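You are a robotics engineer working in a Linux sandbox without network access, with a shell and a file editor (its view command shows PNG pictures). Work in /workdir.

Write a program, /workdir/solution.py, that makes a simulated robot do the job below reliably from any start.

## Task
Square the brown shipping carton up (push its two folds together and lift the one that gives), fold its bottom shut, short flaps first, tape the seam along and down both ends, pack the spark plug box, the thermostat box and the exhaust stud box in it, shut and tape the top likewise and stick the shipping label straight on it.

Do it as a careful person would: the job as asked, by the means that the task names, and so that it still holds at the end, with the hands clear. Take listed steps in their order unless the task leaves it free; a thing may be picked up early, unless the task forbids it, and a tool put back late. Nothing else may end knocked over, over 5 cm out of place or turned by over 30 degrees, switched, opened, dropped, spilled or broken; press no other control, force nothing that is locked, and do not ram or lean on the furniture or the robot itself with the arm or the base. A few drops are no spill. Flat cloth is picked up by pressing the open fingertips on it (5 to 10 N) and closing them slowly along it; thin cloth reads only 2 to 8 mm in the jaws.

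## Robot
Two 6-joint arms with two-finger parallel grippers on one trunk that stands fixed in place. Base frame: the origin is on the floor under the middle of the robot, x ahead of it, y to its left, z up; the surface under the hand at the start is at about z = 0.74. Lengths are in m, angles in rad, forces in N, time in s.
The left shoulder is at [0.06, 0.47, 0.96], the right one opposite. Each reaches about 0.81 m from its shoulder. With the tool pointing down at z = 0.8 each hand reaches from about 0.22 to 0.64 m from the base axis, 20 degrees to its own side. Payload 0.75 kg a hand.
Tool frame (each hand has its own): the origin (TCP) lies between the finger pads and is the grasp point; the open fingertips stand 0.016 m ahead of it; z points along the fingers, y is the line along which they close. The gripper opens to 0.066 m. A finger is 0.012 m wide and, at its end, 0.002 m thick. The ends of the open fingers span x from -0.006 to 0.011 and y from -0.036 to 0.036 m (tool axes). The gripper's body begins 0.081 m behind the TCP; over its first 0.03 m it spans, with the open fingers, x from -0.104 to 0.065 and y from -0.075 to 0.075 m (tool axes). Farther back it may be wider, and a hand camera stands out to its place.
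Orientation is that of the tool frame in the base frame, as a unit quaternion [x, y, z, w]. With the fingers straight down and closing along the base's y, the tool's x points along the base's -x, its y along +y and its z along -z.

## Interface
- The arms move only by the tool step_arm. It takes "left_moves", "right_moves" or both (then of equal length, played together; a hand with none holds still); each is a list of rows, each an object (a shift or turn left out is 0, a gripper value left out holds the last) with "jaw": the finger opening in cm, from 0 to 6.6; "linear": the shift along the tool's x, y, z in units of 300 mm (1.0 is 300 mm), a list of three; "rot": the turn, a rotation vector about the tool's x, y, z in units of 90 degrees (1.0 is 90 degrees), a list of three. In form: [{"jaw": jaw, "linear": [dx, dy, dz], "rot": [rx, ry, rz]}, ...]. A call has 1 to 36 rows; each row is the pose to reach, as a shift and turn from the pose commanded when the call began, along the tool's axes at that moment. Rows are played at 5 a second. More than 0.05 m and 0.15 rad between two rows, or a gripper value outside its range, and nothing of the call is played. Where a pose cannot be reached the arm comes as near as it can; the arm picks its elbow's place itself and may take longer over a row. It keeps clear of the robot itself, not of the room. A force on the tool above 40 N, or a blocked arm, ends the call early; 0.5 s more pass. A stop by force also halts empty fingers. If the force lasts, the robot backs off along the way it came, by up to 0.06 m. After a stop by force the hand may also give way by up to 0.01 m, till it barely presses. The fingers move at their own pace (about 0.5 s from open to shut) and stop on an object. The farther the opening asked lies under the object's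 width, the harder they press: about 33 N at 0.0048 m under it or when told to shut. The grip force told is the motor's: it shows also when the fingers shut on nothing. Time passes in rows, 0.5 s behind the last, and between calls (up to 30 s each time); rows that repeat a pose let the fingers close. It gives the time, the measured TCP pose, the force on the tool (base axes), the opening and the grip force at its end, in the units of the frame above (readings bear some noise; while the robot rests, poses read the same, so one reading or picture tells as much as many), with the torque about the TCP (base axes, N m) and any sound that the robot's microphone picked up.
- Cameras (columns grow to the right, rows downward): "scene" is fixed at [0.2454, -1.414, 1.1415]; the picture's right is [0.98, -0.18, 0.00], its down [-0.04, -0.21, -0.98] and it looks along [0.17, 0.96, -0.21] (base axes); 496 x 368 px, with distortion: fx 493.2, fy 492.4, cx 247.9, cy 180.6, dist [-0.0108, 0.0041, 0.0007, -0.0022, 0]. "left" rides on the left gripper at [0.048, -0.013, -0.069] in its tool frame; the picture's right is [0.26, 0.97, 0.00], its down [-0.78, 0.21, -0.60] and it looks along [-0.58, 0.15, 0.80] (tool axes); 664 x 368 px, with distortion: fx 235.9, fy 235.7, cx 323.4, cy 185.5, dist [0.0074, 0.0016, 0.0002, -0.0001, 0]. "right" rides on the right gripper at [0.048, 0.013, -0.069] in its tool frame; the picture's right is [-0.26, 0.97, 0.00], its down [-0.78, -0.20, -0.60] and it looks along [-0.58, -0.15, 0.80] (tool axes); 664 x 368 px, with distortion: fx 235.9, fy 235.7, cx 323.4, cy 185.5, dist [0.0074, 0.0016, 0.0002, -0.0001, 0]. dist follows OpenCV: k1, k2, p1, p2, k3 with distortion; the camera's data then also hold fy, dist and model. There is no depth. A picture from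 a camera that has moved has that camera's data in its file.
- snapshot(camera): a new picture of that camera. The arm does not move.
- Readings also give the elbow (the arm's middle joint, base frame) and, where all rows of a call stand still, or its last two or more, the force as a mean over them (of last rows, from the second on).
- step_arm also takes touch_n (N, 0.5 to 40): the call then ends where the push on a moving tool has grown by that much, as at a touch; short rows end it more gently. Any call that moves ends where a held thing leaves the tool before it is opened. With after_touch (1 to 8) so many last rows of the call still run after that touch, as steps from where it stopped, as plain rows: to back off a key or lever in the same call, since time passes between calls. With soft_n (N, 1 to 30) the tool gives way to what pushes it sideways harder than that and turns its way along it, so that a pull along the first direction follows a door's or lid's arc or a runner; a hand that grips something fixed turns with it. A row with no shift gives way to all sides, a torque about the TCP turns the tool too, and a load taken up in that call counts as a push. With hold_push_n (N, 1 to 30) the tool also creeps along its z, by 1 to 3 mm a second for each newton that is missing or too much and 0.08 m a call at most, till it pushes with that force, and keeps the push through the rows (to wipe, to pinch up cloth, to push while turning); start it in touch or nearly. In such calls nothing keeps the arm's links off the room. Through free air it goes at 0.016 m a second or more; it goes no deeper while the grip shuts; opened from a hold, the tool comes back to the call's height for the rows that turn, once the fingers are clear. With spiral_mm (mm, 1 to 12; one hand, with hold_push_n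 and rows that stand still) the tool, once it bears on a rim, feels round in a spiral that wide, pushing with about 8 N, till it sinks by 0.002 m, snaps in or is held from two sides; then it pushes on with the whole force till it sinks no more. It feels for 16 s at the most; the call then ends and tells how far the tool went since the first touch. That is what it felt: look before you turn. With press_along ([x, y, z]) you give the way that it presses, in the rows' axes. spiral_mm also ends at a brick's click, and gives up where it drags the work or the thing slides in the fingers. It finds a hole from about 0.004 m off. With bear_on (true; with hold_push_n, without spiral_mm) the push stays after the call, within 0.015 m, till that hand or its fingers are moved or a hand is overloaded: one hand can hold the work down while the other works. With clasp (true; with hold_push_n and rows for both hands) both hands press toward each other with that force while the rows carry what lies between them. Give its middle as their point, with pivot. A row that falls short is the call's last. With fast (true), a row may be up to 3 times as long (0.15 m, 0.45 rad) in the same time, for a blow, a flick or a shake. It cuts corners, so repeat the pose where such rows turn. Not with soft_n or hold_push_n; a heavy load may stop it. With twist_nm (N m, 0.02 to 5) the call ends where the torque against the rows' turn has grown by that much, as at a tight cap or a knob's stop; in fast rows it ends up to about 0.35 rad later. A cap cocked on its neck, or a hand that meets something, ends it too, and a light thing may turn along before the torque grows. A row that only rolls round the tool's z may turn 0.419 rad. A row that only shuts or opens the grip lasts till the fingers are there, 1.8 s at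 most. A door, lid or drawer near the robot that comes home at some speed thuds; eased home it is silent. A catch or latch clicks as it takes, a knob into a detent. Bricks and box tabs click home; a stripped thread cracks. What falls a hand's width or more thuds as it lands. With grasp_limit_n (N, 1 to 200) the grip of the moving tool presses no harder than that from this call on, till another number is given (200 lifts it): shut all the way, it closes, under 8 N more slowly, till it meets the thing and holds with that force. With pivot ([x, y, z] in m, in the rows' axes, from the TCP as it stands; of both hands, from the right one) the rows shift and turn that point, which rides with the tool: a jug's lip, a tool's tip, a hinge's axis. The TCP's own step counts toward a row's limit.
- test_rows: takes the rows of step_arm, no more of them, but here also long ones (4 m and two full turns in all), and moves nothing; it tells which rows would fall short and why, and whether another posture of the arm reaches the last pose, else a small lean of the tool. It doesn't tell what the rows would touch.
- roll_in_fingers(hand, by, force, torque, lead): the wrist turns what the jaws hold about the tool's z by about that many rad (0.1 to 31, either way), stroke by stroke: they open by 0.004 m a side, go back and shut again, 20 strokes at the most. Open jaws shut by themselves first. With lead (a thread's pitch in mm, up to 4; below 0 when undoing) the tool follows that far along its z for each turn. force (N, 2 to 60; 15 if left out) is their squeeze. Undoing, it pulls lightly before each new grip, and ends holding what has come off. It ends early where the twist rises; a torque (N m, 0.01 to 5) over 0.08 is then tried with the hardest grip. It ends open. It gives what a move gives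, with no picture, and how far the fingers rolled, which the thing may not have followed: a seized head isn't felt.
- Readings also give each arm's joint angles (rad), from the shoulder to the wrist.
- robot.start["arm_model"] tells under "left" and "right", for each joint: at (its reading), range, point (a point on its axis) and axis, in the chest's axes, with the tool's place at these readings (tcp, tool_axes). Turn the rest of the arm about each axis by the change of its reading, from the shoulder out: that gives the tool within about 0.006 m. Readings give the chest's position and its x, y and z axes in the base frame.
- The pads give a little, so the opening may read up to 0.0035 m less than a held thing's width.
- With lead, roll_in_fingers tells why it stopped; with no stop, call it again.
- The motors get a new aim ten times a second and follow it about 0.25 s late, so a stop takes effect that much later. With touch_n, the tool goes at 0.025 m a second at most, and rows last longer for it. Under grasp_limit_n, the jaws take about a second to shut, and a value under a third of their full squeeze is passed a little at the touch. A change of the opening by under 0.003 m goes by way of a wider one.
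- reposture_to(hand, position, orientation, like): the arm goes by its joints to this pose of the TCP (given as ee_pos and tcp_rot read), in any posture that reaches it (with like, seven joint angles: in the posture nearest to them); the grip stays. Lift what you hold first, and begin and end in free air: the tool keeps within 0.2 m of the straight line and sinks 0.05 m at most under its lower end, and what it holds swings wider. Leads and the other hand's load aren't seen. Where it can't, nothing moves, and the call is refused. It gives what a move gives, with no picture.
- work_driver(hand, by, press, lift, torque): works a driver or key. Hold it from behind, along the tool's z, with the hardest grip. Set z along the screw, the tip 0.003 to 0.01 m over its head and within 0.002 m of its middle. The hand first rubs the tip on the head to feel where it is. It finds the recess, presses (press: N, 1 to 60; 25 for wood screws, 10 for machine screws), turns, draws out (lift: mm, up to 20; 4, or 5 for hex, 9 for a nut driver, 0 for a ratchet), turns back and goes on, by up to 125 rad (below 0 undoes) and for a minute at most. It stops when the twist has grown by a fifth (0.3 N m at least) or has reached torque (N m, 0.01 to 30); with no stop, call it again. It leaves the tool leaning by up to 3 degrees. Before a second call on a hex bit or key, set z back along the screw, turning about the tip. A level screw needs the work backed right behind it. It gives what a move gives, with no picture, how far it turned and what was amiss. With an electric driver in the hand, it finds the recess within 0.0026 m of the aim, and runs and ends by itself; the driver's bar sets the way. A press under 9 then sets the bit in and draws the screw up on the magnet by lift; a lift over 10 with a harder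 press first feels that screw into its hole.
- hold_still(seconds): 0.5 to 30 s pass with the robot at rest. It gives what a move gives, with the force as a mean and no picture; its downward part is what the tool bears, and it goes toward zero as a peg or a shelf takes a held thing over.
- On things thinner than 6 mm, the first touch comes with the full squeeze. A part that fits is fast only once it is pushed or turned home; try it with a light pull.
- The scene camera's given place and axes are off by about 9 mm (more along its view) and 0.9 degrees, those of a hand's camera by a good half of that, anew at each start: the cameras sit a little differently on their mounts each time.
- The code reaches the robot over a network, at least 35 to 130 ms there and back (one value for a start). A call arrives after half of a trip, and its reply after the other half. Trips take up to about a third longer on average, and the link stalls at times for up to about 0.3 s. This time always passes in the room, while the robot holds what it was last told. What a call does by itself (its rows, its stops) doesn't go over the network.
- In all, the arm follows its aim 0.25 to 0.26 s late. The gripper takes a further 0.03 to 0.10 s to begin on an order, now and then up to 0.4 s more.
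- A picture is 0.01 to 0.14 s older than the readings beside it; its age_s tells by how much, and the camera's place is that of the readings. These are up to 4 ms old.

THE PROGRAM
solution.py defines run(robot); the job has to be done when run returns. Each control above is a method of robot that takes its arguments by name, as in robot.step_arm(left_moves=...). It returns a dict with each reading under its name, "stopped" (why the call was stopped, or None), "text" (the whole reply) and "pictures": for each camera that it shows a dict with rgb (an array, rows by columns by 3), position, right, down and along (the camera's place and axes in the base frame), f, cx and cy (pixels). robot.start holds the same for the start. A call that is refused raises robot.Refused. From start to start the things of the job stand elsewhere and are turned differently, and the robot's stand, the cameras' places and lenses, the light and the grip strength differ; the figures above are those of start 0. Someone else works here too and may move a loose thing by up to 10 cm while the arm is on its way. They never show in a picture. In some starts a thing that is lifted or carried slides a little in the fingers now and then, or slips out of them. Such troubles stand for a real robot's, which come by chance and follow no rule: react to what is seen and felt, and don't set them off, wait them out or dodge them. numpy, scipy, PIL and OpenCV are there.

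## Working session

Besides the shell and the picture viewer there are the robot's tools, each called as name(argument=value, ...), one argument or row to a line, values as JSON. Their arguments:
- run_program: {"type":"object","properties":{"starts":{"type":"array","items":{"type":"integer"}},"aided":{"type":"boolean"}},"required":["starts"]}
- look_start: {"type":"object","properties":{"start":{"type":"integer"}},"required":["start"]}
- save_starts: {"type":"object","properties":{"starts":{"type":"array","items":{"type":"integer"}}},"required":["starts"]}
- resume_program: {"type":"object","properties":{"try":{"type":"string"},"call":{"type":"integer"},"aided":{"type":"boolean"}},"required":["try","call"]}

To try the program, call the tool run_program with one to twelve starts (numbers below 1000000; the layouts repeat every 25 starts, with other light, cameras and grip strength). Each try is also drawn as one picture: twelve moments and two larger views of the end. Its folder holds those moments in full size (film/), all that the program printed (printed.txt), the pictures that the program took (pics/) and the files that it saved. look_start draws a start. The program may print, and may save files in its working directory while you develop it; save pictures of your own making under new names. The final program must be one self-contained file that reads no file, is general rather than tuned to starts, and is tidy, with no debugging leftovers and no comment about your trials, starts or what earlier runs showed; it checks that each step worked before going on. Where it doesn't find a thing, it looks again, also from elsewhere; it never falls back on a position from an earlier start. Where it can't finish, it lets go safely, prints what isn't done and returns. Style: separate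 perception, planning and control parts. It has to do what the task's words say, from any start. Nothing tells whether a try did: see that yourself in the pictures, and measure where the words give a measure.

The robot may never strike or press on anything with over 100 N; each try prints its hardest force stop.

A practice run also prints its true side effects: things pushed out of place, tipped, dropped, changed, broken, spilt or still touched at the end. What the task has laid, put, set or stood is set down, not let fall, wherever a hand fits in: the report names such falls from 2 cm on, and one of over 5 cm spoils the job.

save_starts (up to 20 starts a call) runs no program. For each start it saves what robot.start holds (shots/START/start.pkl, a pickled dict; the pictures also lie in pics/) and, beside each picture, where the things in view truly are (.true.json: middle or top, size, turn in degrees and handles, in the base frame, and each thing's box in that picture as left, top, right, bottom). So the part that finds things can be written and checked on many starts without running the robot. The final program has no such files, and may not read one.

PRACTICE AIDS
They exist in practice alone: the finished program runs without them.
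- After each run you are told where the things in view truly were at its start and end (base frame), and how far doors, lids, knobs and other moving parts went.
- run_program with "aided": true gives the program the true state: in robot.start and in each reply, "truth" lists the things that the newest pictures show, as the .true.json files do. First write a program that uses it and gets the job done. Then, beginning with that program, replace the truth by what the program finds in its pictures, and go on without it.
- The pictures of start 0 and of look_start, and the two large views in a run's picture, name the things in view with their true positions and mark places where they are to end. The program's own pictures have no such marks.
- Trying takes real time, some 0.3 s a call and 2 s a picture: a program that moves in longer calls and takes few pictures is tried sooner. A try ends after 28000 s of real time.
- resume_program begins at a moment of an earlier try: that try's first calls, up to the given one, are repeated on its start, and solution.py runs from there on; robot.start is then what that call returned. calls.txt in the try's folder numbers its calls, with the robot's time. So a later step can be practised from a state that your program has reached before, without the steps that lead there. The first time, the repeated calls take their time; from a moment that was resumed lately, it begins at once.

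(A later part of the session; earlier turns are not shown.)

```bash
cd /workdir; cat src/m_ctrl.py src/n_look.py
```

```text
# =============================================================================
# Control
# =============================================================================

ROW_TIME, ROWS_A_CALL = 0.2, 36
FAST, BRISK, SLOW, CREEP = 0.2, 0.12, 0.06, 0.025
TURN_RADIUS, LEAST_BEND = 0.3, 0.07


class Blocked(Failure):
    """A move was stopped or fell short."""


class Arm:
    """One arm's aim and the command that leads its soft, sticking joints there."""

    def __init__(self, name, start):
        self.name = name
        self.chain = Chain(name, start)
        self.read(start)
        self.jaw = JAW_OPEN
        self.let_go()
        self.lead = np.array([[-2.5, -50, -7, -3, -3.5, -2], [2.5, 11, 7, 3, 3.5, 2]]) * 1e-3
        self.sent = self.read_pose
        self.aim_where_it_is()

    def read(self, reply):
        self.reading = six(reply[self.name + "_joint angles"])
        self.read_pose = Pose(reply[self.name + "_ee_pos"], Rotation.from_quat(reply[self.name + "_tcp_rot"]).as_matrix())
        self.force = np.array(reply[self.name + "_wrist_force"])
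        self.opening, self.grip_force = reply[self.name + "_gripper_width"], reply[self.name + "_grasp_force"]

    def aim_where_it_is(self):
        self.queued = self.sent
        self.goal = self.reading.copy()
        self.sense = np.zeros(6)

    @property
    def pose(self):
        return self.chain.tool(self.reading + self.chain.errors[:6])

    @property
    def joints(self):
        return self.goal + self.chain.errors[:6]

    @property
    def aim(self):
        return self.chain.tool(self.joints)

    @property
    def lag(self):
        return self.aim.p - self.pose.p

    @property
    def loaded(self):
        return len(self.load.rows) > 0

    @property
    def has_lost_hold(self):
        return self.held_width is not None and self.opening < self.held_width / 2

    def let_go(self):
        self.load, self.held_width = Spheres(), None

    def row(self, pose, jaw):
        step = self.sent.inverse() @ pose
        return {"jaw": round(100 * jaw, 3), "linear": (step.p / 0.3).tolist(), "rot": (rot_vector(step.R) / (90 * DEG)).tolist()}

    def _lead_scale(self):
        """Lifting the shoulder takes the more lead the farther out the wrist is."""
        scale = np.ones((2, 6))
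        scale[0, 1] = np.hypot(*(self.chain.links(self.goal)[1] - self.chain.shoulder)[:2])
        return scale

    def command(self, joints):
        """Take these joint angles as the aim; gives the pose to command for them."""
        goal = joints - self.chain.errors[:6]
        self.sense = np.clip(self.sense + (goal - self.goal) / 0.0012, -1, 1)
        self.goal = goal
        back, forth = self.lead * self._lead_scale()
        return self.chain.tool(goal + back + (forth - back) * (self.sense + 1) / 2) - self.chain.errors[12:]

    def learn(self, gain):
        """After a move in free air, adapt the leads to how far the joints have stayed behind."""
        behind, scale = np.clip(self.goal - self.reading, -0.03, 0.03), self._lead_scale()
        for j in np.flatnonzero(np.abs(self.sense) > 0.9):
            way = int(self.sense[j] > 0)
            self.lead[way, j] += gain * behind[j] / scale[way, j]
            if j > 2:
                self.lead[1 - way, j] += 0.7 * gain * behind[j]

    @property
    def bend(self):
        return np.sign(self.joints[4])

    def track(self, path):
        """A path as a function from its share to joint angles. It is a Route, a Pose to reach in a straight line,
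        a list of such Poses, or a function from the share to a Pose, which is joined from the present aim."""
        if isinstance(path, Route):
            return path
        if isinstance(path, (Pose, list)):
            path = polyline([self.aim] + (path if isinstance(path, list) else [path]))
        bend, offset = self.bend, self.aim.p - path(0).p
        return lambda share: self.reach(path(share) + (1 - share) * offset, bend)

    def reach(self, pose, bend):
        """Joint angles for a pose; where the wrist would pass a limit, the tool is turned a little about the vertical."""
        for turn in sorted(range(-6, 7), key=abs):
            joints = self.chain.solve(Pose(pose.p, rot_z(turn * DEG) @ pose.R), bend)
            if joints is not None and np.abs(joints - self.joints).max() < 250 * DEG:
                return joints
        raise Failure(f"the {self.name} arm cannot reach {np.round(pose.p, 3)}")

    def ready_for(self, poses, bend=None):
        """Joint angles for the first pose, in a posture from which the further ones can follow."""
        if not bend or self.chain.ease(poses, bend) == -np.inf:
            ease, bend = self.chain.best_bend(poses, self.bend)
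            if ease == -np.inf:
                raise Failure(f"the {self.name} arm cannot work at {np.round(poses[0].p, 3)}")
        return self.chain.solve(poses[0], bend)


class Controller:
    """Plays paths of true tool poses on the robot and takes its pictures."""

    def __init__(self, robot):
        self.robot = robot
        self.left, self.right = self.arms = [Arm(name, robot.start) for name in ("left", "right")]
        self.rows = []
        self.heard = ""

    def _call(self, control, **arguments):
        try:
            reply = control(**arguments)
        except self.robot.Refused as refusal:
            self.halt()
            raise Failure(str(refusal)) from None
        for arm in self.arms:
            arm.read(reply)
        self.heard += str(reply.get("heard", ""))
        return reply

    def halt(self):
        self.rows = []
        for arm in self.arms:
            arm.aim_where_it_is()

    def look(self, arm):
        self.play()
        return View(self.robot.snapshot(camera=arm.name)["pictures"][arm.name], arm.chain, arm.reading)

    def queue(self, paths, speed=BRISK, jaws=None):
        """Add rows for paths that run together, {arm: path}, easing in and out."""
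        tracks = {arm: arm.track(path) for arm, path in paths.items()}
        shares = np.linspace(0, 1, 49)
        steps = np.full(48, 1e-9)
        for arm, track in tracks.items():
            joints = np.array([track(share) for share in shares])
            if np.abs(np.diff(np.vstack([arm.joints, joints]), axis=0)).max() > 0.7:
                raise Failure(f"the {arm.name} wrist would have to flip")
            poses = [arm.chain.tool(q) for q in joints]
            steps = np.max([steps, [stride(a, b) for a, b in zip(poses, poses[1:])],
                            0.15 * np.abs(np.diff(joints, axis=0)).max(1)], 0)
        marks = np.concatenate([[0], np.cumsum(steps)])
        count = int(np.ceil(marks[-1] / (speed * ROW_TIME))) + (2 if marks[-1] > 0.012 else 0)
        pace = np.minimum(1, np.minimum(np.arange(1, count + 1) / 2, np.arange(count, 0, -1) ** 1.5 / 6))
        for arm, jaw in (jaws or {}).items():
            arm.jaw = jaw
        for share in np.interp(np.cumsum(pace) / pace.sum() * marks[-1], marks, shares):
            self._add_row({arm: self._command(arm, track(share)) for arm, track in tracks.items()})

    def _command(self, arm, joints):
        """Rows cannot take the wrist through its straight position, so it hops over that."""
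        bend = joints[4] - arm.chain.errors[4]
        joints[4] += np.copysign(max(abs(bend), LEAST_BEND), bend) - bend
        if bend * arm.goal[4] < 0:
            self._reposture(arm, joints)
        return arm.command(joints)

    def _reposture(self, arm, joints):
        self.play()
        pose = arm.sent = arm.queued = arm.command(joints)
        self._call(self.robot.reposture_to, hand=arm.name, position=pose.p.tolist(), like=np.insert(arm.goal, 2, 0).tolist(),
                   orientation=Rotation.from_matrix(pose.R).as_quat().tolist())

    def _add_row(self, commands):
        gaps = [arm.queued.gap(pose) for arm, pose in commands.items()]
        parts = 1 + int(max([max(shift / 0.049, turn / 0.148) for shift, turn in gaps], default=0))
        for k in range(parts, 0, -1):
            for arm, pose in commands.items():
                arm.queued = arm.queued.toward(pose, 1 / k)
            self.rows.append([(arm.queued, arm.jaw) for arm in self.arms])

    def play(self, **options):
        """Play the queued rows. Where the robot wrongly takes a thing to have left a hand, they go on."""
        while self.rows:
            rows = self.rows[:ROWS_A_CALL]
            moves = {arm.name + "_moves": [arm.row(*row) for row in column] for arm, column in zip(self.arms, zip(*rows))}
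            reply = self._call(self.robot.step_arm, **moves, **options)
            stop = reply["stopped"] or ""
            for arm, (pose, _) in zip(self.arms, rows[-1]):
                arm.sent = arm.read_pose if stop else pose
            slip = re.search(r"row (\d+).*left the tool", stop)
            del self.rows[:max(1, int(slip[1]) - 1) if slip else ROWS_A_CALL]
            troubles = [stop] if stop and not slip else [reply[key] for key in reply if "out of reach" in key]
            for arm in self.arms:
                if arm.has_lost_hold:
                    arm.let_go()
                    troubles.append(f"the {arm.name} hand has lost its hold")
            if any(troubles):
                self.halt()
                raise Blocked(troubles[-1])

    def move(self, paths, speed=BRISK, jaws=None, **options):
        self.queue(paths, speed, jaws)
        self.play(**options)

    def travel(self, paths, speed=FAST, jaws=None, within=None):
        """A move through free air; with a tolerance, it is corrected until the tools are within it."""
        self.move(paths, speed, jaws)
        for _ in range(3):
            for arm in paths:
                arm.learn(0.8 if within else 0.4)
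            paths = [arm for arm in paths if within and arm.pose.gap(arm.aim)[0] > within]
            if not paths:
                break
            for arm in paths:
                behind = arm.goal - arm.reading
                arm.sense = np.where(np.abs(behind) > 0.002, np.sign(behind), arm.sense)
            self._add_row({arm: arm.command(arm.joints) for arm in paths})
            self.play()

    def press(self, paths, rounds, speed=SLOW):
        """A move against a load. The aim keeps its lead on the path, and gains as much as the tool stays behind."""
        leads = {arm: arm.aim.p - path(0).p for arm, path in paths.items()}
        self.move({arm: lambda share, arm=arm: paths[arm](share) + leads[arm] for arm in paths}, speed)
        for _ in range(rounds):
            self.move({arm: path(1) + np.clip(arm.lag, -0.025, 0.025) for arm, path in paths.items()}, CREEP)

    def pause(self, seconds):
        for _ in range(round(seconds / ROW_TIME)):
            self._add_row({})
        self.play()

    def grip(self, arm, jaw):
        """Set the fingers' opening, which lets go of what they hold."""
        arm.jaw = jaw
        arm.let_go()
        self.pause(0.4)

    def seize(self, arm, what, width, within, jaw):
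        """Shut the fingers on a thing of this width; if they miss it, they open again to jaw."""
        self.grip(arm, 0.0)
        if abs(arm.opening - width) > within:
            self.grip(arm, jaw)
            raise Failure(f"the fingers missed the {what}")
        arm.held_width = arm.opening


class Pilot(Controller):
    """Takes the hands from place to place, round the things of the world."""

    def __init__(self, robot, world):
        super().__init__(robot)
        self.world = world

    def go(self, ways, speed=FAST, jaws=None, within=None, bend=None):
        """Bring each arm to the first of its poses, {arm: poses}, in a posture that suits them all."""
        for arm, jaw in (jaws or {}).items():
            arm.jaw = jaw
        goals = {arm: arm.ready_for(poses, bend) for arm, poses in ways.items()}
        for stage in plan_routes(self.arms, goals, self.world.obstacles()):
            self.travel(stage, speed, within=within)

    def begin(self, ways, speed=FAST, jaws=None, within=None, bend=None):
        """Like go, with an idle arm taken out of the way."""
        self.go({**{arm: [rest_pose(arm.chain)] for arm in self.arms}, **ways}, speed, jaws, within, bend)

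    def retreat(self, arms, back, up):
        """Draw the tools back along their axes and up, or as much of that as they can."""
        for share in (1, 0.6, 0.3):
            goals = {arm: arm.aim + share * (up * EZ - back * arm.aim.R[:, 2]) for arm in arms}
            if all(arm.chain.ease([arm.aim, goal], arm.bend) > -np.inf for arm, goal in goals.items()):
                return self.move(goals)

    def touch_table(self, poses):
        """Lower the fingertips onto the table at these poses; gives how much higher than planned each met it."""
        self.travel({arm: pose + 0.014 * EZ for arm, pose in poses.items()}, BRISK, within=0.001)
        for depth in (0.002, 0.005):
            with suppress(Blocked):
                self.move({arm: pose - depth * EZ for arm, pose in poses.items() if arm.force[2] < 18}, CREEP)
        return [(arm.pose.p - pose.p)[2] for arm, pose in poses.items()]

    def clasp(self, plan, squeeze):
        """Close both hands on a thing until together they stay this far behind their aims; gives the aims' gap."""
        self.travel({arm: plan.clasp(arm, 0, 0.012) + 0.008 * EZ for arm in self.arms}, BRISK, within=0.002)
        self.queue({arm: plan.clasp(arm, 0, 0.01) for arm in self.arms}, SLOW)
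        inward, gap = unit(plan.clasp(self.left, 0, 0).p - plan.clasp(self.left, 0, 0.01).p), 0.003 - squeeze / 2
        for _ in range(6):
            self.move({arm: plan.clasp(arm, 0, gap) for arm in self.arms}, CREEP)
            missing = squeeze - (self.left.lag - self.right.lag) @ inward
            if abs(missing) < 0.0025:
                return gap
            gap -= missing / 2
        raise Failure("the carton is not between the hands")


# =============================================================================
# Looking: the hands' cameras are brought to where they see what is wanted
# =============================================================================

class Lookout:
    """Takes the pictures that keep the World up to date."""

    def __init__(self, pilot, world):
        self.pilot, self.world = pilot, world
        self.left, self.right = self.arms = pilot.arms
        self.calibration = self.doubted_place = None
        self.in_doubt, self.foreseen = False, []

    def look_from(self, poses):
        self.pilot.go({arm: [pose] for arm, pose in poses.items()}, jaws={arm: JAW_OPEN for arm in poses if not arm.loaded})
        return [self.pilot.look(arm) for arm in poses]

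    def watch(self, target, arms, distance=0.33, azimuth=None, dip=68 * DEG):
        obstacles = self.world.obstacles() + [arm_spheres(arm, arm.joints) for arm in self.arms if arm not in arms]
        return self.look_from({arm: plan_view(arm, target, distance, obstacles, azimuth, dip) for arm in arms})

    def overview(self, roll=0.0):
        """Pictures of the whole table from above, left and right by turns."""
        return [view for y in (0.45, 0.2) for view in self.look_from(
            {arm: Pose((0.34, y * arm.chain.side - 0.07, 1.07), pointing(0, 104 * DEG, roll * arm.chain.side)) for arm in self.arms})]

    def search(self, what, find, views):
        """What a finder makes of these pictures or, failing that, of more that are taken all over the table."""
        places = [(self.left, 0.42, 0.28), (self.right, 0.45, -0.55), (self.left, 0.5, 0.05), (self.left, 0.3, 0.1),
                  (self.right, 0.5, -0.2), (self.right, 0.3, -0.2), (self.right, 0.45, 0.0)]
        found = find(views)
        while found is None and places:
            arm, x, y = places.pop(0)
            found = find(self.watch(vec(x, y, TABLE), [arm], dip=85 * DEG))
        if found is None:
            raise Failure(f"the {what} is nowhere to be seen")
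        return found

    def calibrate(self):
        """Fit the arms' errors to views of the flat carton; gives the views."""
        for roll in (0.0, 0.6, -0.6):
            self.calibration = calibration = Calibration([arm.chain for arm in self.arms])
            views = self.overview(roll)
            place = find_flat_carton(views[1::2])
            if place is None:
                continue
            calibration.places.append(place)
            for view in views[1:]:
                calibration.add(view)
            for arm in self.arms:
                target = vec(np.clip(place[0], 0.37, 0.46), max(place[1], -0.25) + 0.03 * arm.chain.side, TABLE)
                for pose in calibration_poses(arm.chain, target, 6):
                    self.pilot.begin({arm: [pose]})
                    views.append(self.pilot.look(arm))
                    calibration.add(views[-1])
                calibration.fingers.append(match_fingers([view for view in views if view.chain is arm.chain]))
            fits = calibration.solve()
            note("calibration", fits.round(2))
            good = [found.view.chain for (found, _), fit in zip(calibration.outlines, fits) if fit > 0.6]
            if min(good.count(arm.chain) for arm in self.arms) >= 4:
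                return views
        raise Failure("the flat carton is not seen well enough")

    def survey(self):
        world, views = self.world, self.calibrate()
        near = self.look_from({self.left: Pose((0.36, 0.22, 1.0), pointing(-20 * DEG, 100 * DEG)),
                               self.right: Pose((0.38, -0.52, 1.0), pointing(0, 108 * DEG))})
        views += near
        table = world.table = find_table(views)
        world.leaflet = find_leaflet(views, table)
        world.gun = self.search("tape gun", partial(find_gun, table=table), near[1:])
        world.feeder = self.search("label feeder", partial(find_feeder, table=table), views)
        for name in GOODS:
            world.goods[name] = self.search(name, partial(find_goods, name, table=table), views)
        world.carton = lying_carton(self.calibration.carton, 2 * DEG)

    def flat_carton(self, expected):
        """The pose of the flat carton, which should lie about as expected."""
        self.calibration.places.append(vec(*expected.p[:2], expected.yaw))
        self.world.carton = lying_carton(expected, 2 * DEG)
        flat = self.search("flat carton", lambda views: self.calibration.carton if self.calibration.relocate(views) else None,
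                           self.watch(expected.p, self.arms, 0.32, dip=72 * DEG))
        self.world.carton = lying_carton(flat, 2 * DEG)
        probe("flat")
        return flat

    def carton(self, expected):
        """The carton as it is now. It should be as expected, or else as it was or as foreseen."""
        world = self.world
        guesses = list(dict.fromkeys([expected, world.carton, *self.foreseen]))
        world.carton = expected
        for distance, dip, tolerance in ((0.35, 62, 0.075), (0.38, 72, 0.085), (0.36, 50, 0.1), (0.42, 62, 0.15)):
            target = world.carton.pose.p
            views = self.watch(target - 0.02 * EZ, self.arms, distance, dip=dip * DEG)
            found, mismatch = track_carton(views, guesses, world.gun, self.in_doubt)
            if mismatch < 0.3:
                world.carton = found
                guesses.append(found)
            probe("carton", mismatch)
            if mismatch < tolerance and np.linalg.norm(found.pose.p - target) < 0.06:
                self.in_doubt, self.foreseen = False, []
                return found
        raise Failure("the carton is not recognised")

    def known_carton(self):
        return self.carton(self.world.carton) if self.in_doubt else self.world.carton

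    def confirm_carton(self, arm):
        """A last look before the hands touch the carton, in case somebody has moved it.
        A place that has been doubted and found right is not doubted again."""
        carton = self.world.carton
        if self.doubted_place and stride(self.doubted_place, carton.pose) < 0.01:
            self.doubted_place = None
        elif carton_has_moved(self.pilot.look(arm), carton, self.world.gun):
            self.doubted_place = carton.pose
            raise Failure("the carton is not where it was")

    def goods(self, name):
        """One of the small boxes, looked at anew from close by."""
        place = self.world.goods[name].pose.p
        arm = min(self.arms, key=lambda arm: np.linalg.norm(arm.chain.shoulder - place) - 0.1 * arm.chain.side)
        box = self.search(name, partial(find_goods, name, table=self.world.table), self.watch(place, [arm], 0.25, dip=85 * DEG))
        self.world.goods[name] = box
        probe(name)
        return box

    def gun(self):
        """The tape gun, seen from straight above. If it has slipped out of the hand, it is first looked for under that."""
        world, held = self.world, self.right.pose @ Taping.GRIP.inverse()
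        world.gun = world.gun or on_table(*held.p[:2], held.yaw, GUN_HEIGHT)
        for _ in range(4):
            target = world.gun((-0.15, 0.04, 0))
            views = self.watch(target, [self.right], 0.3, azimuth=0.0, dip=104 * DEG)
            world.gun = self.search("tape gun", partial(find_gun, table=world.table), views)
            probe("gun")
            if np.linalg.norm(world.gun(GUN_MIDDLE.p) - target) < 0.06:
                return world.gun
        raise Failure("the tape gun is not seen well enough")

    def gun_in_hand(self, plan):
        """The tool's pose in the frame of the gun that it holds."""
        expected = self.right.pose @ plan.grip.inverse()
        views = self.watch(expected((-0.08, 0.04, 0)), [self.left], 0.3, azimuth=plan.top.yaw, dip=50 * DEG)
        gun = track_gun(views[0], expected)
        probe("held gun", gun, expected)
        return (gun or expected).inverse() @ self.right.pose

    def roller(self, plan):
        """How many mm beside the seam the left hand sees the gun's roller; 0 if it does not see that."""
        aside = roller_aside(self.pilot.look(self.left), self.right.pose @ plan.grip.inverse(), plan.top)
        probe("roller", plan, (999, 0, 0, 0))
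        return np.clip(1000 * (aside or 0), -30, 30)

    def packed(self, name):
        """Whether one of the small boxes is in the carton."""
        carton = self.known_carton()
        return any(shows_in_carton(name, *self.watch(carton.pose.p, [self.left], 0.3, carton.pose.yaw, dip * DEG), carton)
                   for dip in (76, 66))

    def taped(self, depth):
        """Whether tape runs along the whole upper seam and this far down both ends."""
        carton = self.carton(self.world.carton)
        if carton.flaps[0].min() < SHUT_FLAP:
            return False
        obstacles, yaw = self.world.obstacles(), carton.pose.yaw
        views = self.look_from({arm: plan_view(arm, carton.top((-0.1 * arm.chain.side, 0, -0.03)), 0.22, obstacles, azimuth, 60 * DEG)
                                for arm, azimuth in zip(self.arms, (yaw, yaw + np.pi - 0.4))})
        note("TAPE", np.round(measure_tape(views, carton), 3))
        return min(measure_tape(views, carton)) > depth

    def label_on_feeder(self):
        """The pose of the label on the feeder, or None. The feeder is looked for anew if the label is not where it was."""
        world = self.world
        for distance, dip in ((0.24, 75), (0.3, 85), (0.22, 62)):
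            views = self.watch(world.feeder(LABEL.pose.p), [self.left], distance, dip=dip * DEG)
            label = find_label(*views, world.feeder @ LABEL.pose, 0.014)
            probe("label", label)
            if label:
                world.feeder = label @ LABEL.pose.inverse()
                return label
            world.feeder = self.search("label feeder", partial(find_feeder, table=world.table), views)
        return None

    def label_in_hand(self, plan):
        """The holder's pose in the frame of the label that it holds, as the presser sees it; or None."""
        expected = plan.holder.pose @ plan.hold.inverse() @ plan.DROOP
        label = find_label(self.pilot.look(plan.presser), expected, 0.04)
        probe("label", label)
        return label and label.inverse() @ expected @ plan.hold

    def label_on_carton(self, plan):
        """The label's pose beside the planned one."""
        for dip in (85, 70):
            label = find_label(*self.watch(plan.spot.p, [plan.presser], 0.24, dip=dip * DEG), plan.spot, 0.03)
            probe("label", label, plan.spot)
            if label:
                return plan.spot.inverse() @ label
        raise Failure("the label is not seen on the carton")
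```

```bash
cd /workdir; cat src/e_things.py; cat dev/lib.py dev/tp.py
```

```text
# =============================================================================
# Perception: things by their silhouettes
# =============================================================================

GOODS = {"spark plug box": ("yellow", vec(0.048, 0.092, 0.04)), "thermostat box": ("green", vec(0.056, 0.07, 0.04)),
         "exhaust stud box": ("blue", vec(0.045, 0.075, 0.03))}
# The feeder's frame lies under its middle, with x pointing away from the label's free end.
FEEDER = Block(Pose((0.004, 0, 0.036)), (0.11, 0.12, 0.072))
LABEL = Block(Pose((-0.033, 0, 0.075)), (0.1, 0.064, 0.0002))
# The tape gun's frame lies in its roller, with x from the handle to the roller and z along the roll's axle.
GUN_HEIGHT = 0.029
GUN_MIDDLE, GUN_NECK = Pose((-0.1425, 0.053, 0)), Pose((-0.18, 0.035, 0))
GUN_RED = [Block(Pose((-0.2265, 0.0345, 0)), (0.133, 0.021, 0.032)).edges, cylinder(-0.1045, 0.0625, 0.038, 0.025),
           Block(Pose((-0.172, 0.0345, -0.02)), (0.024, 0.021, 0.014)).corners, cylinder(-0.1045, 0.0625, 0.016, 0.029)[::3]]
GUN_TAPE = [cylinder(-0.1045, 0.0625, 0.0525, -0.024, 0.024),
            Block(Pose((-0.03, 0.026, 0), rot_z(-55 * DEG)), (0.075, 0.001, 0.048)).edges]
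# From its other side, a plate hides all but the rear of the handle and a part of the roll.
GUN_UPSIDE_DOWN = GUN_MIDDLE @ Pose(-0.002 * EZ, rot_y(-4 * DEG) @ rot_x(np.pi)) @ GUN_MIDDLE.inverse()
GUN_BACK_RED = [Block(Pose((-0.239, 0.0345, 0)), (0.108, 0.021, 0.032)).edges, cylinder(-0.1045, 0.0625, 0.038, -0.025)[2:11]]
GUN_BACK_TAPE = [GUN_TAPE[0][GUN_TAPE[0][:, 1] > 0.08]]
GUN = Spheres([(0, 0, z, 0.015) for z in (-0.015, 0.015)], [(-0.03, 0.012, z, 0.022) for z in (-0.01, 0.01)],
              np.insert(cylinder(-0.1045, 0.0625, 0.026, 0)[::4], 3, 0.034, axis=1),
              [(x, 0.035, 0, 0.021) for x in np.arange(-0.28, -0.15, 0.028)])
# The angles at which the carton's short and long flaps come to rest in the course of the job.
FLAP_RESTS = np.array([(0, 0), (0, -53), (90, -53), (90, 0), (90, 42), (90, 90)]) * DEG


class Silhouette:
    """A thing's patch in one picture. A model, a list of convex sets of points, fits where it covers the patch's
    rim and shows nowhere on bare ground."""

    def __init__(self, view, mask, ground):
        self.view, self.camera, self.mask = view, view.pose, mask
        ground = ground | grown(ground, 9) & grown(mask, 9)
        self.astray = cv2.distanceTransform((ground & ~mask).astype(np.uint8), cv2.DIST_L2, 5).astype(float)
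        rim = np.vstack(cv2.findContours(mask.astype(np.uint8), cv2.RETR_EXTERNAL, cv2.CHAIN_APPROX_NONE)[0])[:, 0]
        self.rim = rim[::max(2, len(rim) // 250)].astype(float)
        self.free = np.mean(view.shows(self.rim) & (sample(grown(view.robot_mask, 5), self.rim) == 0))

    def middle(self, height):
        return self.view.on_plane(self.rim, (TABLE + height) * EZ).mean(0)

    def misfit(self, parts):
        pixels = self.view.project(np.vstack(parts), self.camera)
        uncovered = np.inf
        for part in np.split(pixels, np.cumsum([len(part) for part in parts[:-1]], dtype=int)):
            hull = part[cv2.convexHull(part.astype(np.float32), returnPoints=False)[:, 0]]
            normals = np.diff(hull, axis=0, append=hull[:1]) @ [[0, -1], [1, 0]]
            normals /= np.hypot(*normals.T)[:, None] + 1e-9
            uncovered = np.minimum(uncovered, (self.rim @ normals.T - (hull * normals).sum(1)).max(1))
        inside = np.clip(pixels, 0, self.view.size - 1)
        astray = map_coordinates(self.astray, inside.T[::-1], order=1) - np.abs(pixels - inside).sum(1)
        return np.maximum(np.concatenate([uncovered + 0.5, astray]), 0)


def fit_model(misfit, starts, spread, scales=(12, 4, 1.5)):
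    """The parameters that fit best from any of the starts, and the share of points that are left far off."""
    fits = [(robust_fit(misfit, start, start, spread, scales[0]), start) for start in np.array(starts, float)]
    x, start = min(fits, key=lambda fit: np.log1p(misfit(fit[0]) ** 2 / 4).sum())
    for scale in scales[1:]:
        x = robust_fit(misfit, x, start, spread, scale)
    return x, np.mean(misfit(x) > 3.5)


def all_misfits(silhouettes, parts):
    return np.concatenate([silhouette.misfit(parts) for silhouette in silhouettes])


def convex(mask):
    hull = cv2.convexHull(cv2.findNonZero(mask.astype(np.uint8)))
    return cv2.fillConvexPoly(np.zeros(mask.shape, np.uint8), hull, 1) > 0


def patch(view, mask, table, height, span, least):
    """The largest piece of a mask over the table, with the pieces within span of it; None if that is small."""
    count, labels, stats, middles = cv2.connectedComponentsWithStats(mask.astype(np.uint8))
    if count < 2:
        return None
    places = view.on_plane(middles[1:], (TABLE + height) * EZ)
    depth = view.pose.local(places)[:, 2]
    area = stats[1:, cv2.CC_STAT_AREA] * (depth / view.focal[0]) ** 2
    area *= (depth > 0) & (depth < 0.7) & (table.distance(places - height * EZ) < 0.02)
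    near = (np.linalg.norm(places - places[area.argmax()], axis=1) < span) & (area > 0.03 * area.max())
    return np.isin(labels, 1 + np.flatnonzero(near)) if area[near].sum() > least else None


def pieces_at(mask, expected, least):
    """The pieces of a mask that overlap most with where a thing is expected; None if by fewer pixels than least."""
    labels = cv2.connectedComponents(mask.astype(np.uint8))[1]
    overlap = np.bincount(labels[expected], minlength=2)[1:]
    return np.isin(labels, 1 + np.flatnonzero(overlap > 0.15 * overlap.max())) if overlap.max() > least else None


def convex_silhouettes(views, mask_of, table, height, span, least):
    """The best few silhouettes of a convex thing that agree on where it is, and that place."""
    masks = [(view, patch(view, mask_of(view), table, height, span, least)) for view in views]
    found = [Silhouette(view, convex(mask), view.table_mask) for view, mask in masks if mask is not None]
    found = [silhouette for silhouette in found if silhouette.free > 0.45]
    if not found:
        return [], None
    places = np.array([silhouette.middle(height) for silhouette in found])
    worth = np.array([s.free ** 4 / np.linalg.norm(s.camera.p - place) for s, place in zip(found, places)])
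    agree = np.linalg.norm(places[:, None] - places, axis=2) < 0.05
    anchor = (agree @ worth + worth).argmax()
    return [found[i] for i in np.argsort(-worth) if agree[anchor, i]][:4], places[anchor, :2]


def find_table(views):
    """The table's top as a flat Block; its edges are where the brightness drops."""
    top = TopView(0, cell=0.005, y=(-1.05, 0.8))
    light = top.votes(views, lambda view: view.light)
    x, y = top.points[:, 0, 0], top.points[0, :, 1]

    def edge(places, profile, allowed):
        return places[allowed][np.convolve(profile, [1, 1, 1, 0, -1, -1, -1], "same")[allowed].argmax()]
    front = edge(x, np.median(light[:, np.abs(y + 0.2) < 0.5], 1), x < 0.4)
    along = np.median(light[(x > front) & (x < 0.75)], 0)
    right, left = edge(y, along, (y > -1) & (y < -0.6)), edge(y, -along, (y > 0.15) & (y < 0.75))
    return Block(on_table(front + 0.33, (left + right) / 2, 0), (0.66, left - right, 0))


def find_goods(name, views, table, floor=0.0):
    """One of the small boxes as a Block, on whichever face it lies, or None."""
    colour, size = GOODS[name]
    silhouettes, middle = convex_silhouettes(views, lambda view: view.mask(colour), table, floor + 0.025, size[1], 0.0006)
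    if not silhouettes:
        return None
    for lying in (size, size[[2, 1, 0]], size[[2, 0, 1]]):
        def block(place):
            return Block(on_table(*place, floor + lying[2] / 2), lying)
        place, off = fit_model(lambda place: all_misfits(silhouettes, [block(place).edges]),
                               [(*middle, yaw) for yaw in np.arange(4) * 45 * DEG], vec(0.03, 0.03, 1), (5, 1.5))
        if off < 0.08:
            return block(place)
    return None


def find_feeder(views, table):
    """The label feeder's pose, or None."""
    silhouettes, middle = convex_silhouettes(views, lambda view: (view.dark_patches[0] > 0) & ~view.robot_mask,
                                             table, 0.045, 0.12, 0.004)
    if not silhouettes:
        return None
    place, off = fit_model(lambda place: all_misfits(silhouettes, [on_table(*place)(FEEDER.edges)]),
                           [(*middle, yaw) for yaw in vec(-30, 0, 30) * DEG], vec(0.03, 0.03, 0.5), (5, 1.5))
    return on_table(*place) if off < 0.15 else None


def find_leaflet(views, table):
    """The sloping leaflet at the back of the table as a Block, found by its white lower margin; or None."""
    top = TopView(0.005, cell=0.006, x=(table.pose.p[0], table.pose.p[0] + 0.22), y=(-0.75, 0.1))
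    place, fit = top.best(top.votes(views, lambda view: view.white_mask),
                          lambda x, y: framed(x - 0.015, y, 0.015, 0.21, 0.03) * (x < 0.03), 0.25, np.arange(-30, 31, 3) * DEG)
    slope = Block(Pose(R=rot_y(30 * DEG)) @ Pose((0.03, 0, 0.15)), (0.07, 0.44, 0.32))
    return slope.at(on_table(*place)) if fit > 0.15 else None


def gun_silhouettes(view, red):
    """The Silhouettes of the tape gun's red parts, and of those together with its tape."""
    labels = cv2.connectedComponents(closed(red | view.mask("tape"), 7).astype(np.uint8))[1]
    return [Silhouette(view, mask, view.pale_mask) for mask in (red, np.isin(labels, labels[red]))]


def gun_misfit(pairs, pose, red=GUN_RED, tape=GUN_TAPE):
    red, tape = [pose(part) for part in red], [pose(part) for part in tape]
    return np.concatenate([np.append(reds.misfit(red), whole.misfit(red + tape)) for reds, whole in pairs])


def find_gun(views, table):
    """The pose of the tape gun where it lies on the table, on either side; or None."""
    reds = [(view, patch(view, opened(view.mask("red"), 3), table, 0.045, 0.3, 0.001)) for view in views]
    pairs = [gun_silhouettes(view, red) for view, red in reds if red is not None]
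    if not pairs:
        return None
    starts = [(*pairs[0][0].middle(0.045)[:2], yaw) for yaw in np.arange(-2, 4)]

    def fit(side, *parts):
        def pose(place):
            return on_table(*place, GUN_HEIGHT) @ Pose((0.17, -0.045, 0)) @ side
        best, share = fit_model(lambda place: gun_misfit(pairs, pose(place), *parts), starts, vec(0.05, 0.05, 1))
        return share, pose(best)
    off, gun = min(fit(Pose()), fit(GUN_UPSIDE_DOWN, GUN_BACK_RED, GUN_BACK_TAPE), key=lambda found: found[0])
    in_sight = any(view.shows(view.project(gun([GUN_NECK.p, GUN_MIDDLE.p]))).all() for view in views)
    return gun if off < 0.15 and in_sight else None


def gun_offset(one, other):
    """How far apart two poses of the tape gun are, by its middle or by its turn."""
    shift, turn = (one @ GUN_MIDDLE).gap(other @ GUN_MIDDLE)
    return max(shift, 0.1 * turn)


def gun_lies_at(view, pose):
    """Whether the tape gun's red handle and roll show where this pose has them."""
    red = grown(view.mask("red"), 7)
    regions = [view.covered(pose(part)) & ~view.robot_mask for part in GUN_RED[:2]]
    return all((red & region).sum() >= 0.6 * region.sum() - 100 for region in regions)


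def track_gun(view, expected):
    """The pose of the tape gun in the other hand, or None. It may have slid and turned between the pads."""
    silhouettes = []
    for colour, part in (("red", GUN_RED[0]), ("tape", GUN_TAPE[0])):
        mask = pieces_at(opened(closed(view.mask(colour), 3), 3), grown(view.covered(expected(part)), 15), 400)
        if mask is None:
            return None
        silhouettes.append(Silhouette(view, mask, view.pale_mask))

    def pose(e):
        return expected @ GUN_NECK @ Pose(e[:3], rot(e[3:])) @ GUN_NECK.inverse()
    e, off = fit_model(lambda e: gun_misfit([silhouettes], pose(e)), [np.zeros(6)], vec(0.01, 0.0005, 0.004, 0.002, 0.08, 0.002))
    return pose(e) if off < 0.3 else None


def seam_aside(view, top, x):
    """How far beside its expected line the seam's dark slit shows at this place along the carton's top, or None."""
    grey = view.log[..., 1]
    slit = np.minimum(cv2.morphologyEx(grey, cv2.MORPH_BLACKHAT, square(9)), 0.5) * closed(view.mask("card"), 9)
    along, offsets = np.linspace(-0.07, min(x, 0.11) - 0.015, 30), np.arange(-0.022, 0.0221, 0.0005)
    lines = np.array([np.linspace(near, far, len(along)) for near, far in product(offsets, repeat=2)])
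    fits = sample(slit, view.project(top(np.stack([0 * lines + along, lines, 0 * lines], -1)))).mean(1)
    return np.polyval(np.polyfit(along, lines[fits.argmax()], 1), x) if fits.max() > 0.1 else None


def roller_aside(view, gun, top):
    """How far beside the seam the gun's roller is, seen along the seam by the band of tape that runs onto it; or None."""
    tape = view.mask("tape") - 1.0 * ~(view.mask("tape") | view.robot_mask)
    offsets = np.arange(-0.07, 0.0701, 0.001)
    band = gun(np.linspace((-0.008, -0.005, 0), (-0.026, 0.02, 0), 8))
    profile = sample(tape, view.project(band + offsets[:, None, None] * top.R[:, 1])).mean(1)
    fits = np.convolve(profile, np.repeat((-1, 1, -1), (10, 49, 10)), "same") / 69
    x, y, _ = top.local(gun.p)
    seam = seam_aside(view, top, x)
    note("band", round(fits.max(), 2), round(y + offsets[fits.argmax()], 4), seam and round(seam, 4))
    return y + offsets[fits.argmax()] - seam if fits.max() > 0.5 and seam is not None else None


def carton_silhouettes(views, guess, gun):
    silhouettes = []
    for view in views:
        mask = view.mask("card") | view.mask("tape")
        for part in GUN_TAPE if gun else ():
            mask &= ~grown(view.covered(gun(part)), 9)
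        expected = view.covered(np.vstack([panel.edges for panel in guess.panels()]))
        mask = pieces_at(opened(closed(mask, 5), 5), expected, 1500)
        if mask is not None:
            silhouettes.append(Silhouette(view, binary_fill_holes(mask), view.pale_mask))
    return silhouettes


def carton_mismatch(silhouettes, carton):
    """How much of the silhouettes the carton leaves uncovered and how much ground it covers, as a share of their area.
    What is dark may be the carton's inside or may hide it, and counts little."""
    shares = []
    for silhouette in silhouettes:
        view, mask = silhouette.view, silhouette.mask
        differs = mask ^ np.any([view.covered(panel.corners) for panel in carton.panels()], 0)
        shares.append(np.where(mask | view.pale_mask, 1, 0.08)[differs].sum() / mask.sum())
    return np.mean(shares)


def fit_carton(silhouettes, guess, looseness):
    """The carton with its place, skew and free flaps fitted, and its mismatch."""
    free = (guess.flaps < SHUT_FLAP) & [[True], [not guess.upright]]

    def carton(e):
        flaps = guess.flaps.copy()
        flaps[free] += e[4:]
        fitted = Carton(Pose(guess.pose.p + (*e[:2], 0), rot_z(e[2]) @ guess.pose.R), guess.skew + e[3], flaps)
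        return fitted if guess.upright else fitted.resting()
    spread = vec(*vec(0.01, 0.01, 0.05) * looseness, 0.05 if (guess.flaps < SHUT_FLAP).all() else 0.01, *[0.05] * free.sum())
    e, _ = fit_model(lambda e: all_misfits(silhouettes, [panel.edges for panel in carton(e).panels()]),
                     [0 * spread], spread, (25 * looseness, 10, 4, 1.5))
    return carton(e), carton_mismatch(silhouettes, carton(e))


def likely_cartons(silhouettes, guesses):
    """The shapes and turns that the guessed cartons may have taken, laid over the silhouettes; the best come first."""
    def middle(silhouette, pixels, carton):
        hull = cv2.convexHull(np.clip(pixels, 0, silhouette.view.size).astype(np.float32))
        moments = cv2.moments(hull)
        return silhouette.view.on_plane([vec(moments["m10"], moments["m01"]) / (moments["m00"] + 1e-9)], carton.pose.p)[0]

    shapes, cartons = [], []
    for guess in {guess.upright: guess for guess in guesses[::-1]}.values():
        shapes += ([guess.folded(*angles) for angles in FLAP_RESTS] if guess.upright else
                   [lying_carton(flat_under(guess), skew * DEG) for skew in (5, 35, 72)])
    for shape, turn in product(guesses + shapes, np.arange(-75, 76, 15) * DEG):
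        carton = shape.moved(Pose(shape.pose.p, rot_z(turn) @ shape.pose.R))
        corners = np.vstack([panel.corners for panel in carton.panels()])
        shift = np.mean([middle(s, s.rim, carton) - middle(s, s.view.project(corners, s.camera), carton) for s in silhouettes], 0)
        cartons.append(carton.moved(carton.pose + shift))
    return sorted(cartons, key=partial(carton_mismatch, silhouettes))


def track_carton(views, guesses, gun, thorough):
    """The carton as fitted from the best of some guesses, of which the first is preferred, and its mismatch.
    If none of them fits well, or the search is to be thorough, other shapes and places are tried too."""
    silhouettes = carton_silhouettes(views, guesses[0], gun)
    if not silhouettes:
        return None, np.inf
    fits = [fit_carton(silhouettes, guess, 1) for guess in guesses]

    def best():
        return min(fits, key=lambda fit: fit[1] - 0.004 * (fit is fits[0]))
    for needed in (thorough, False):
        if needed or best()[1] > 0.05:
            fits += [fit_carton(silhouettes, guess, 3) for guess in likely_cartons(silhouettes, guesses)[:6]]
            guesses = [best()[0]]
            fits.append(fit_carton(silhouettes, guesses[0], 1))
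    return best()


def carton_has_moved(view, carton, gun):
    """Whether a good part of the carton's outline is far from where it should be."""
    parts = [panel.edges for panel in carton.panels()]
    return any(np.mean(silhouette.misfit(parts) > 20) > 0.17 for silhouette in carton_silhouettes([view], carton, gun))


def shows_in_carton(name, view, carton):
    """Whether one of the small boxes is seen through the carton's opening."""
    opening = view.covered(Block(carton.top, (LENGTH, WIDTH, 0)).edges)
    return (opened(view.mask(GOODS[name][0]), 3) & opening).sum() > 200


def tape_shows(views, carton, points):
    """For points on the shut carton: 1 where tape is seen, -1 where bare card is, 0 where neither."""
    body, votes = Block(carton.pose, (LENGTH, WIDTH, 2 * LONG_CREASE)), 0
    for view in views:
        shown = sample(1.0 * view.mask("tape") - view.mask("card"), view.project(points))
        votes = votes + shown * ~body.hides(view.pose.p, points)
    return np.sign(np.round(votes))


def measure_tape(views, carton):
    """How far down each end the tape runs unbroken from the seam's middle; below 0 if it stops short of the edge."""
    half, tails = LENGTH / 2 + BOARD, []
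    depths = np.arange(-half - 0.01, 0.073, 0.003)
    for side in (1, -1):
        lines = [[(side * (half + min(0, depth)), y, -max(0, depth)) for depth in depths] for y in (-0.008, 0.008)]
        shown = np.min([tape_shows(views, carton, carton.top(line)) for line in lines], 0)
        unbroken = np.cumsum(np.convolve(shown < 0, np.ones(4), "same") >= 3) == 0
        tails.append(depths[unbroken & (shown > 0)].max(initial=-half))
    return tails


def slid(pose, change):
    """A pose shifted and turned in its own plane."""
    return pose @ Pose((*change[:2], 0), rot_z(change[2]))


def label_patch(view, expected, margin):
    """The rough pose of the label by its white patch, in the plane of the expected pose and within a margin of it."""
    ground = view.mask("card") | view.mask("tape") | (view.dark_patches[0] > 0) & ~view.robot_mask
    near = view.covered(Block(expected, LABEL.size + (2 * margin, 2 * margin, 0)).edges)
    place = view.covered(Block(expected, LABEL.size).edges)
    mask = pieces_at(opened(closed(view.white_mask & (view.light > 0.8), 5), 5) & near, place, 0.2 * place.sum() + 50)
    if mask is None:
        return None
    silhouette = Silhouette(view, convex(mask), ground)
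    change, off = fit_model(lambda e: silhouette.misfit([Block(slid(expected, e), LABEL.size).edges]),
                            [(0, 0, turn) for turn in (0, -0.3, 0.3)], vec(0.02, 0.02, 0.3))
    return slid(expected, change) if off < 0.35 else None


def fit_label_edges(view, pose):
    """The share of the label's edges that shows, and the pose drawn onto them."""
    paper = cv2.morphologyEx(view.log[..., 2], cv2.MORPH_CLOSE, square(9))
    points, tangents = edge_points(list(pairwise((CUBE * LABEL.size)[[0, 2, 6, 4, 0]])), 0.003)
    for reach in (18, 10, 5, 3):
        pixels, normals = view.normals(pose(points), tangents @ pose.R.T)
        normals *= np.sign(((view.project(pose.p) - pixels) * normals).sum(1, keepdims=True))
        steps, rise = find_steps(paper, pixels, normals, reach)

        def misfit(e):
            return np.where(rise > 0.06, ((view.project(slid(pose, e)(points)) - steps) * normals).sum(1) + e[3], reach)
        change = robust_fit(misfit, np.zeros(4), 0, vec(0.02, 0.02, 0.3, 1.5), reach / 3)
        share, pose = np.mean(np.abs(misfit(change)) < 2), slid(pose, change)
    return share, pose


def find_label(view, expected, margin):
    """The pose of the label, or None."""
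    rough = label_patch(view, expected, margin)
    if not rough:
        return None
    starts = (rough, Pose(rough.p, expected.R), expected)
    share, pose = max((fit_label_edges(view, start) for start in starts), key=lambda fit: fit[0])
    note("label share", round(share, 2))
    return pose if share > 0.3 else None
import pickle,glob,sys,os,time
sys.path.insert(0,'/workdir')
from mont import mont
exec(compile(''.join(open(f).read() for f in sorted(glob.glob('/workdir/src/*.py'))),'/workdir/solution.py','exec'))
np.set_printoptions(precision=4,suppress=True,linewidth=220)
def note(*a):print(*a)
START=pickle.load(open('/workdir/shots/0/start.pkl','rb'))
CH={h:Chain(h,START) for h in('left','right')};LC,RC=CH['left'],CH['right']
def rundir(d):return sorted(glob.glob(f'/workdir/runs/{d}*'))[0] if not os.path.isdir(f'/workdir/runs/{d}') else f'/workdir/runs/{d}'
def load(d):return pickle.load(open(rundir(d)+'/log.pkl','rb'))
def truth(r):return {x['name'].replace('brown shipping ','').replace('carton ',''):x for x in r.get('truth',[])}
class Fixed:
    white=None;name='scene'
    def __init__(s,p):
        U,_,V=np.linalg.svd(np.c_[p['right'],p['down'],p['along']]);s.P=Pose(p['position'],U@V);s.white=vec(0.03,-.15)
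    def camera(s,r,e=None):return s.P
def views(d,scene=False):
    L=load(d);ch={h:Chain(h,START) for h in CH};o=[];T={}
    for h in ch:ch[h].errors=np.r_[L[-1]['errors'][h],0,0,0][:15];ch[h].white=L[-1]['white'][h]
    for e in L:
        T={**T,**{k:dict(x,n=e['n']) for k,x in truth(e['r']).items()}}
        for h,p in e['r']['pictures'].items():
            if h=='scene' and not scene:continue
            v=View(p,Fixed(p),None) if h=='scene' else View(p,ch[h],six(e['state'][h+'_joint angles']))
            v.n=e['n'];v.T=T;v.state=e['state'];v.raw=p['rgb'];v.chains=ch;o.append(v)
    return o
def img(v,s=1,g=.8):return cv2.resize((255*(v.raw[...,::-1]/255.)**g).astype(np.uint8),None,fx=s,fy=s,interpolation=cv2.INTER_CUBIC)
def draw(im,v,P,col=(0,0,255),closed=True,pose=None):
    s=im.shape[1]/v.size[0];cv2.polylines(im,[np.round(np.clip((v.project(P,pose)+.5)*s-.5,-1e4,1e4)*16).astype(np.int32)],closed,col,1,cv2.LINE_AA,4)
def drawblock(im,v,b,col=(0,0,255)):
    c=b.corners
    for f in([0,1,3,2],[4,5,7,6],[0,1,5,4],[2,3,7,6]):draw(im,v,c[f],col)
exec(open('/workdir/dev/truth.py').read())
def feas(ch,poses):
    o=[]
    for b in(1,-1):
        Q=[ch.solve(p,b) for p in poses]
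        if any(q is None for q in Q):o.append('%d: fail %s'%(b,''.join('x' if q is None else '.' for q in Q)));continue
        Q=np.array(Q);sp=[np.linalg.norm(ch.links(q)[1]-ch.shoulder) for q in Q]
        o.append('%d: span %.2f-%.2f '%(b,min(sp),max(sp))+' '.join('%d..%d'%(a,c) for a,c in zip(Q.min(0)[3:]/DEG,Q.max(0)[3:]/DEG))+' jump %d'%(np.abs(np.diff(Q,axis=0)).max()/DEG if len(Q)>1 else 0))
    return ' | '.join(o)
def steps(d):
    T={}
    for e in load(d):
        T={**T,**{k:dict(x,n=e['n']) for k,x in truth(e['r']).items()}};e['T']=T
        e['tool']={h:CH[h].tool(six(e['state'][h+'_joint angles'])+e['errors'][h][:6])+np.r_[e['errors'][h],0,0,0][12:15] for h in CH}
        yield e
def crop(v,P,half=.1,size=330,blocks=(),pts=()):
    c=v.project(P);z=v.pose.local(P)[2];s=size/2/(half*v.focal[0]/z);M=np.float32([[s,0,size/2-s*c[0]],[0,s,size/2-s*c[1]]])
    im=cv2.warpAffine(img(v,1,.7),M,(size,size),flags=cv2.INTER_CUBIC)
    f=lambda X:np.round(np.clip(v.project(X)*s+M[:,2],-3e3,3e3)*16).astype(np.int32)
    for b in blocks:
        for k in([0,1,3,2],[4,5,7,6],[0,1,5,4],[2,3,7,6]):cv2.polylines(im,[f(b.corners[k])],True,(0,255,0),1,cv2.LINE_AA,4)
    for p in pts:cv2.polylines(im,[cv2.convexHull(f(p))],True,(255,0,0),1,cv2.LINE_AA,4)
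    return im
def views43(s,true=False):
    V=views('043_start%d'%s);TR={(s,h):x for s,h,x,q in pickle.load(open('/tmp/cal2.pkl','rb'))}
    for c,e in zip(V[0].chains.values(),pickle.load(open('/tmp/cal3.pkl','rb'))[s]):c.errors=TR[s,c.name] if true else e
    return V
def perr(P,Q,per=2*np.pi):return None if P is None else '%d,%d,%.1f'%(*((P.p-Q.p)[:2]*1e3).round(),wrap(P.yaw-Q.yaw,per)/DEG)
def pmap(f,it):
    from multiprocessing import Pool
    cv2.setNumThreads(0);return Pool(2).map(f,it,1)
def true_feeder(T):t=T['label feeder'];return on_table(*t['centre'][:2],(t['yaw']+90)*DEG)
def table_gun(T):g=T['red tape gun'];return on_table(*g['centre'][:2],g['yaw']*DEG,.029)@Pose((.1425,-.053,0))
import json
def start_truth(s):
    T={}
    for f in glob.glob('/workdir/shots/%d/pics/*.true.json'%s):
        j=json.load(open(f));j=j if isinstance(j,list) else next(v for v in j.values() if isinstance(v,list))
        T.update(truth({'truth':j}))
    return T
class _U(pickle.Unpickler):
    def persistent_load(s,i):return None if i=='spy' else globals()[i[2:]]
def job_at(d,k):return _U(open(rundir(d)+'/ck_%d.pkl'%k,'rb')).load()[0]
# unfolded views of the tape: tp.py run...
exec(open('/workdir/dev/lib.py').read())
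import re
rows=[]
for d in sys.argv[1:]:
    V={v.n:v for v in views(d)};last=None
    for l in open(rundir(d)+'/out.txt'):
        m=re.match(r'\[(\d+) \d+s\] TAPE',l)
        if m:last=int(m[1])
        m=re.search(r'CHECKPOINT (5|13) ',l)
        if not m:continue
        K=job_at(d,int(m[1])).world.carton
        s,y=np.meshgrid(np.arange(-.215,.215,.0006),np.arange(.05,-.05,-.0006));h=.1135
        P=K.top(np.c_[np.clip(s,-h,h).ravel(),y.ravel(),np.minimum(0,h-abs(s)).ravel()])
        ims=[]
        for n in(last-1,last):
            uv=V[n].project(P).astype(np.float32);ims.append(cv2.remap(img(V[n],1,.65),uv[:,0].reshape(s.shape),uv[:,1].reshape(s.shape),cv2.INTER_CUBIC))
        im=np.where((s<0)[...,None],*ims).copy();cv2.putText(im,d+' '+m[1],(2,12),0,.45,(255,255,255));im[len(im)//2,::12]=(0,255,0);rows.append(im)
if len(rows)%2:rows.append(rows[0]*0)
cv2.imwrite('/workdir/v/a.png',np.vstack([np.hstack(rows[i:i+2]) for i in range(0,len(rows),2)]))
```

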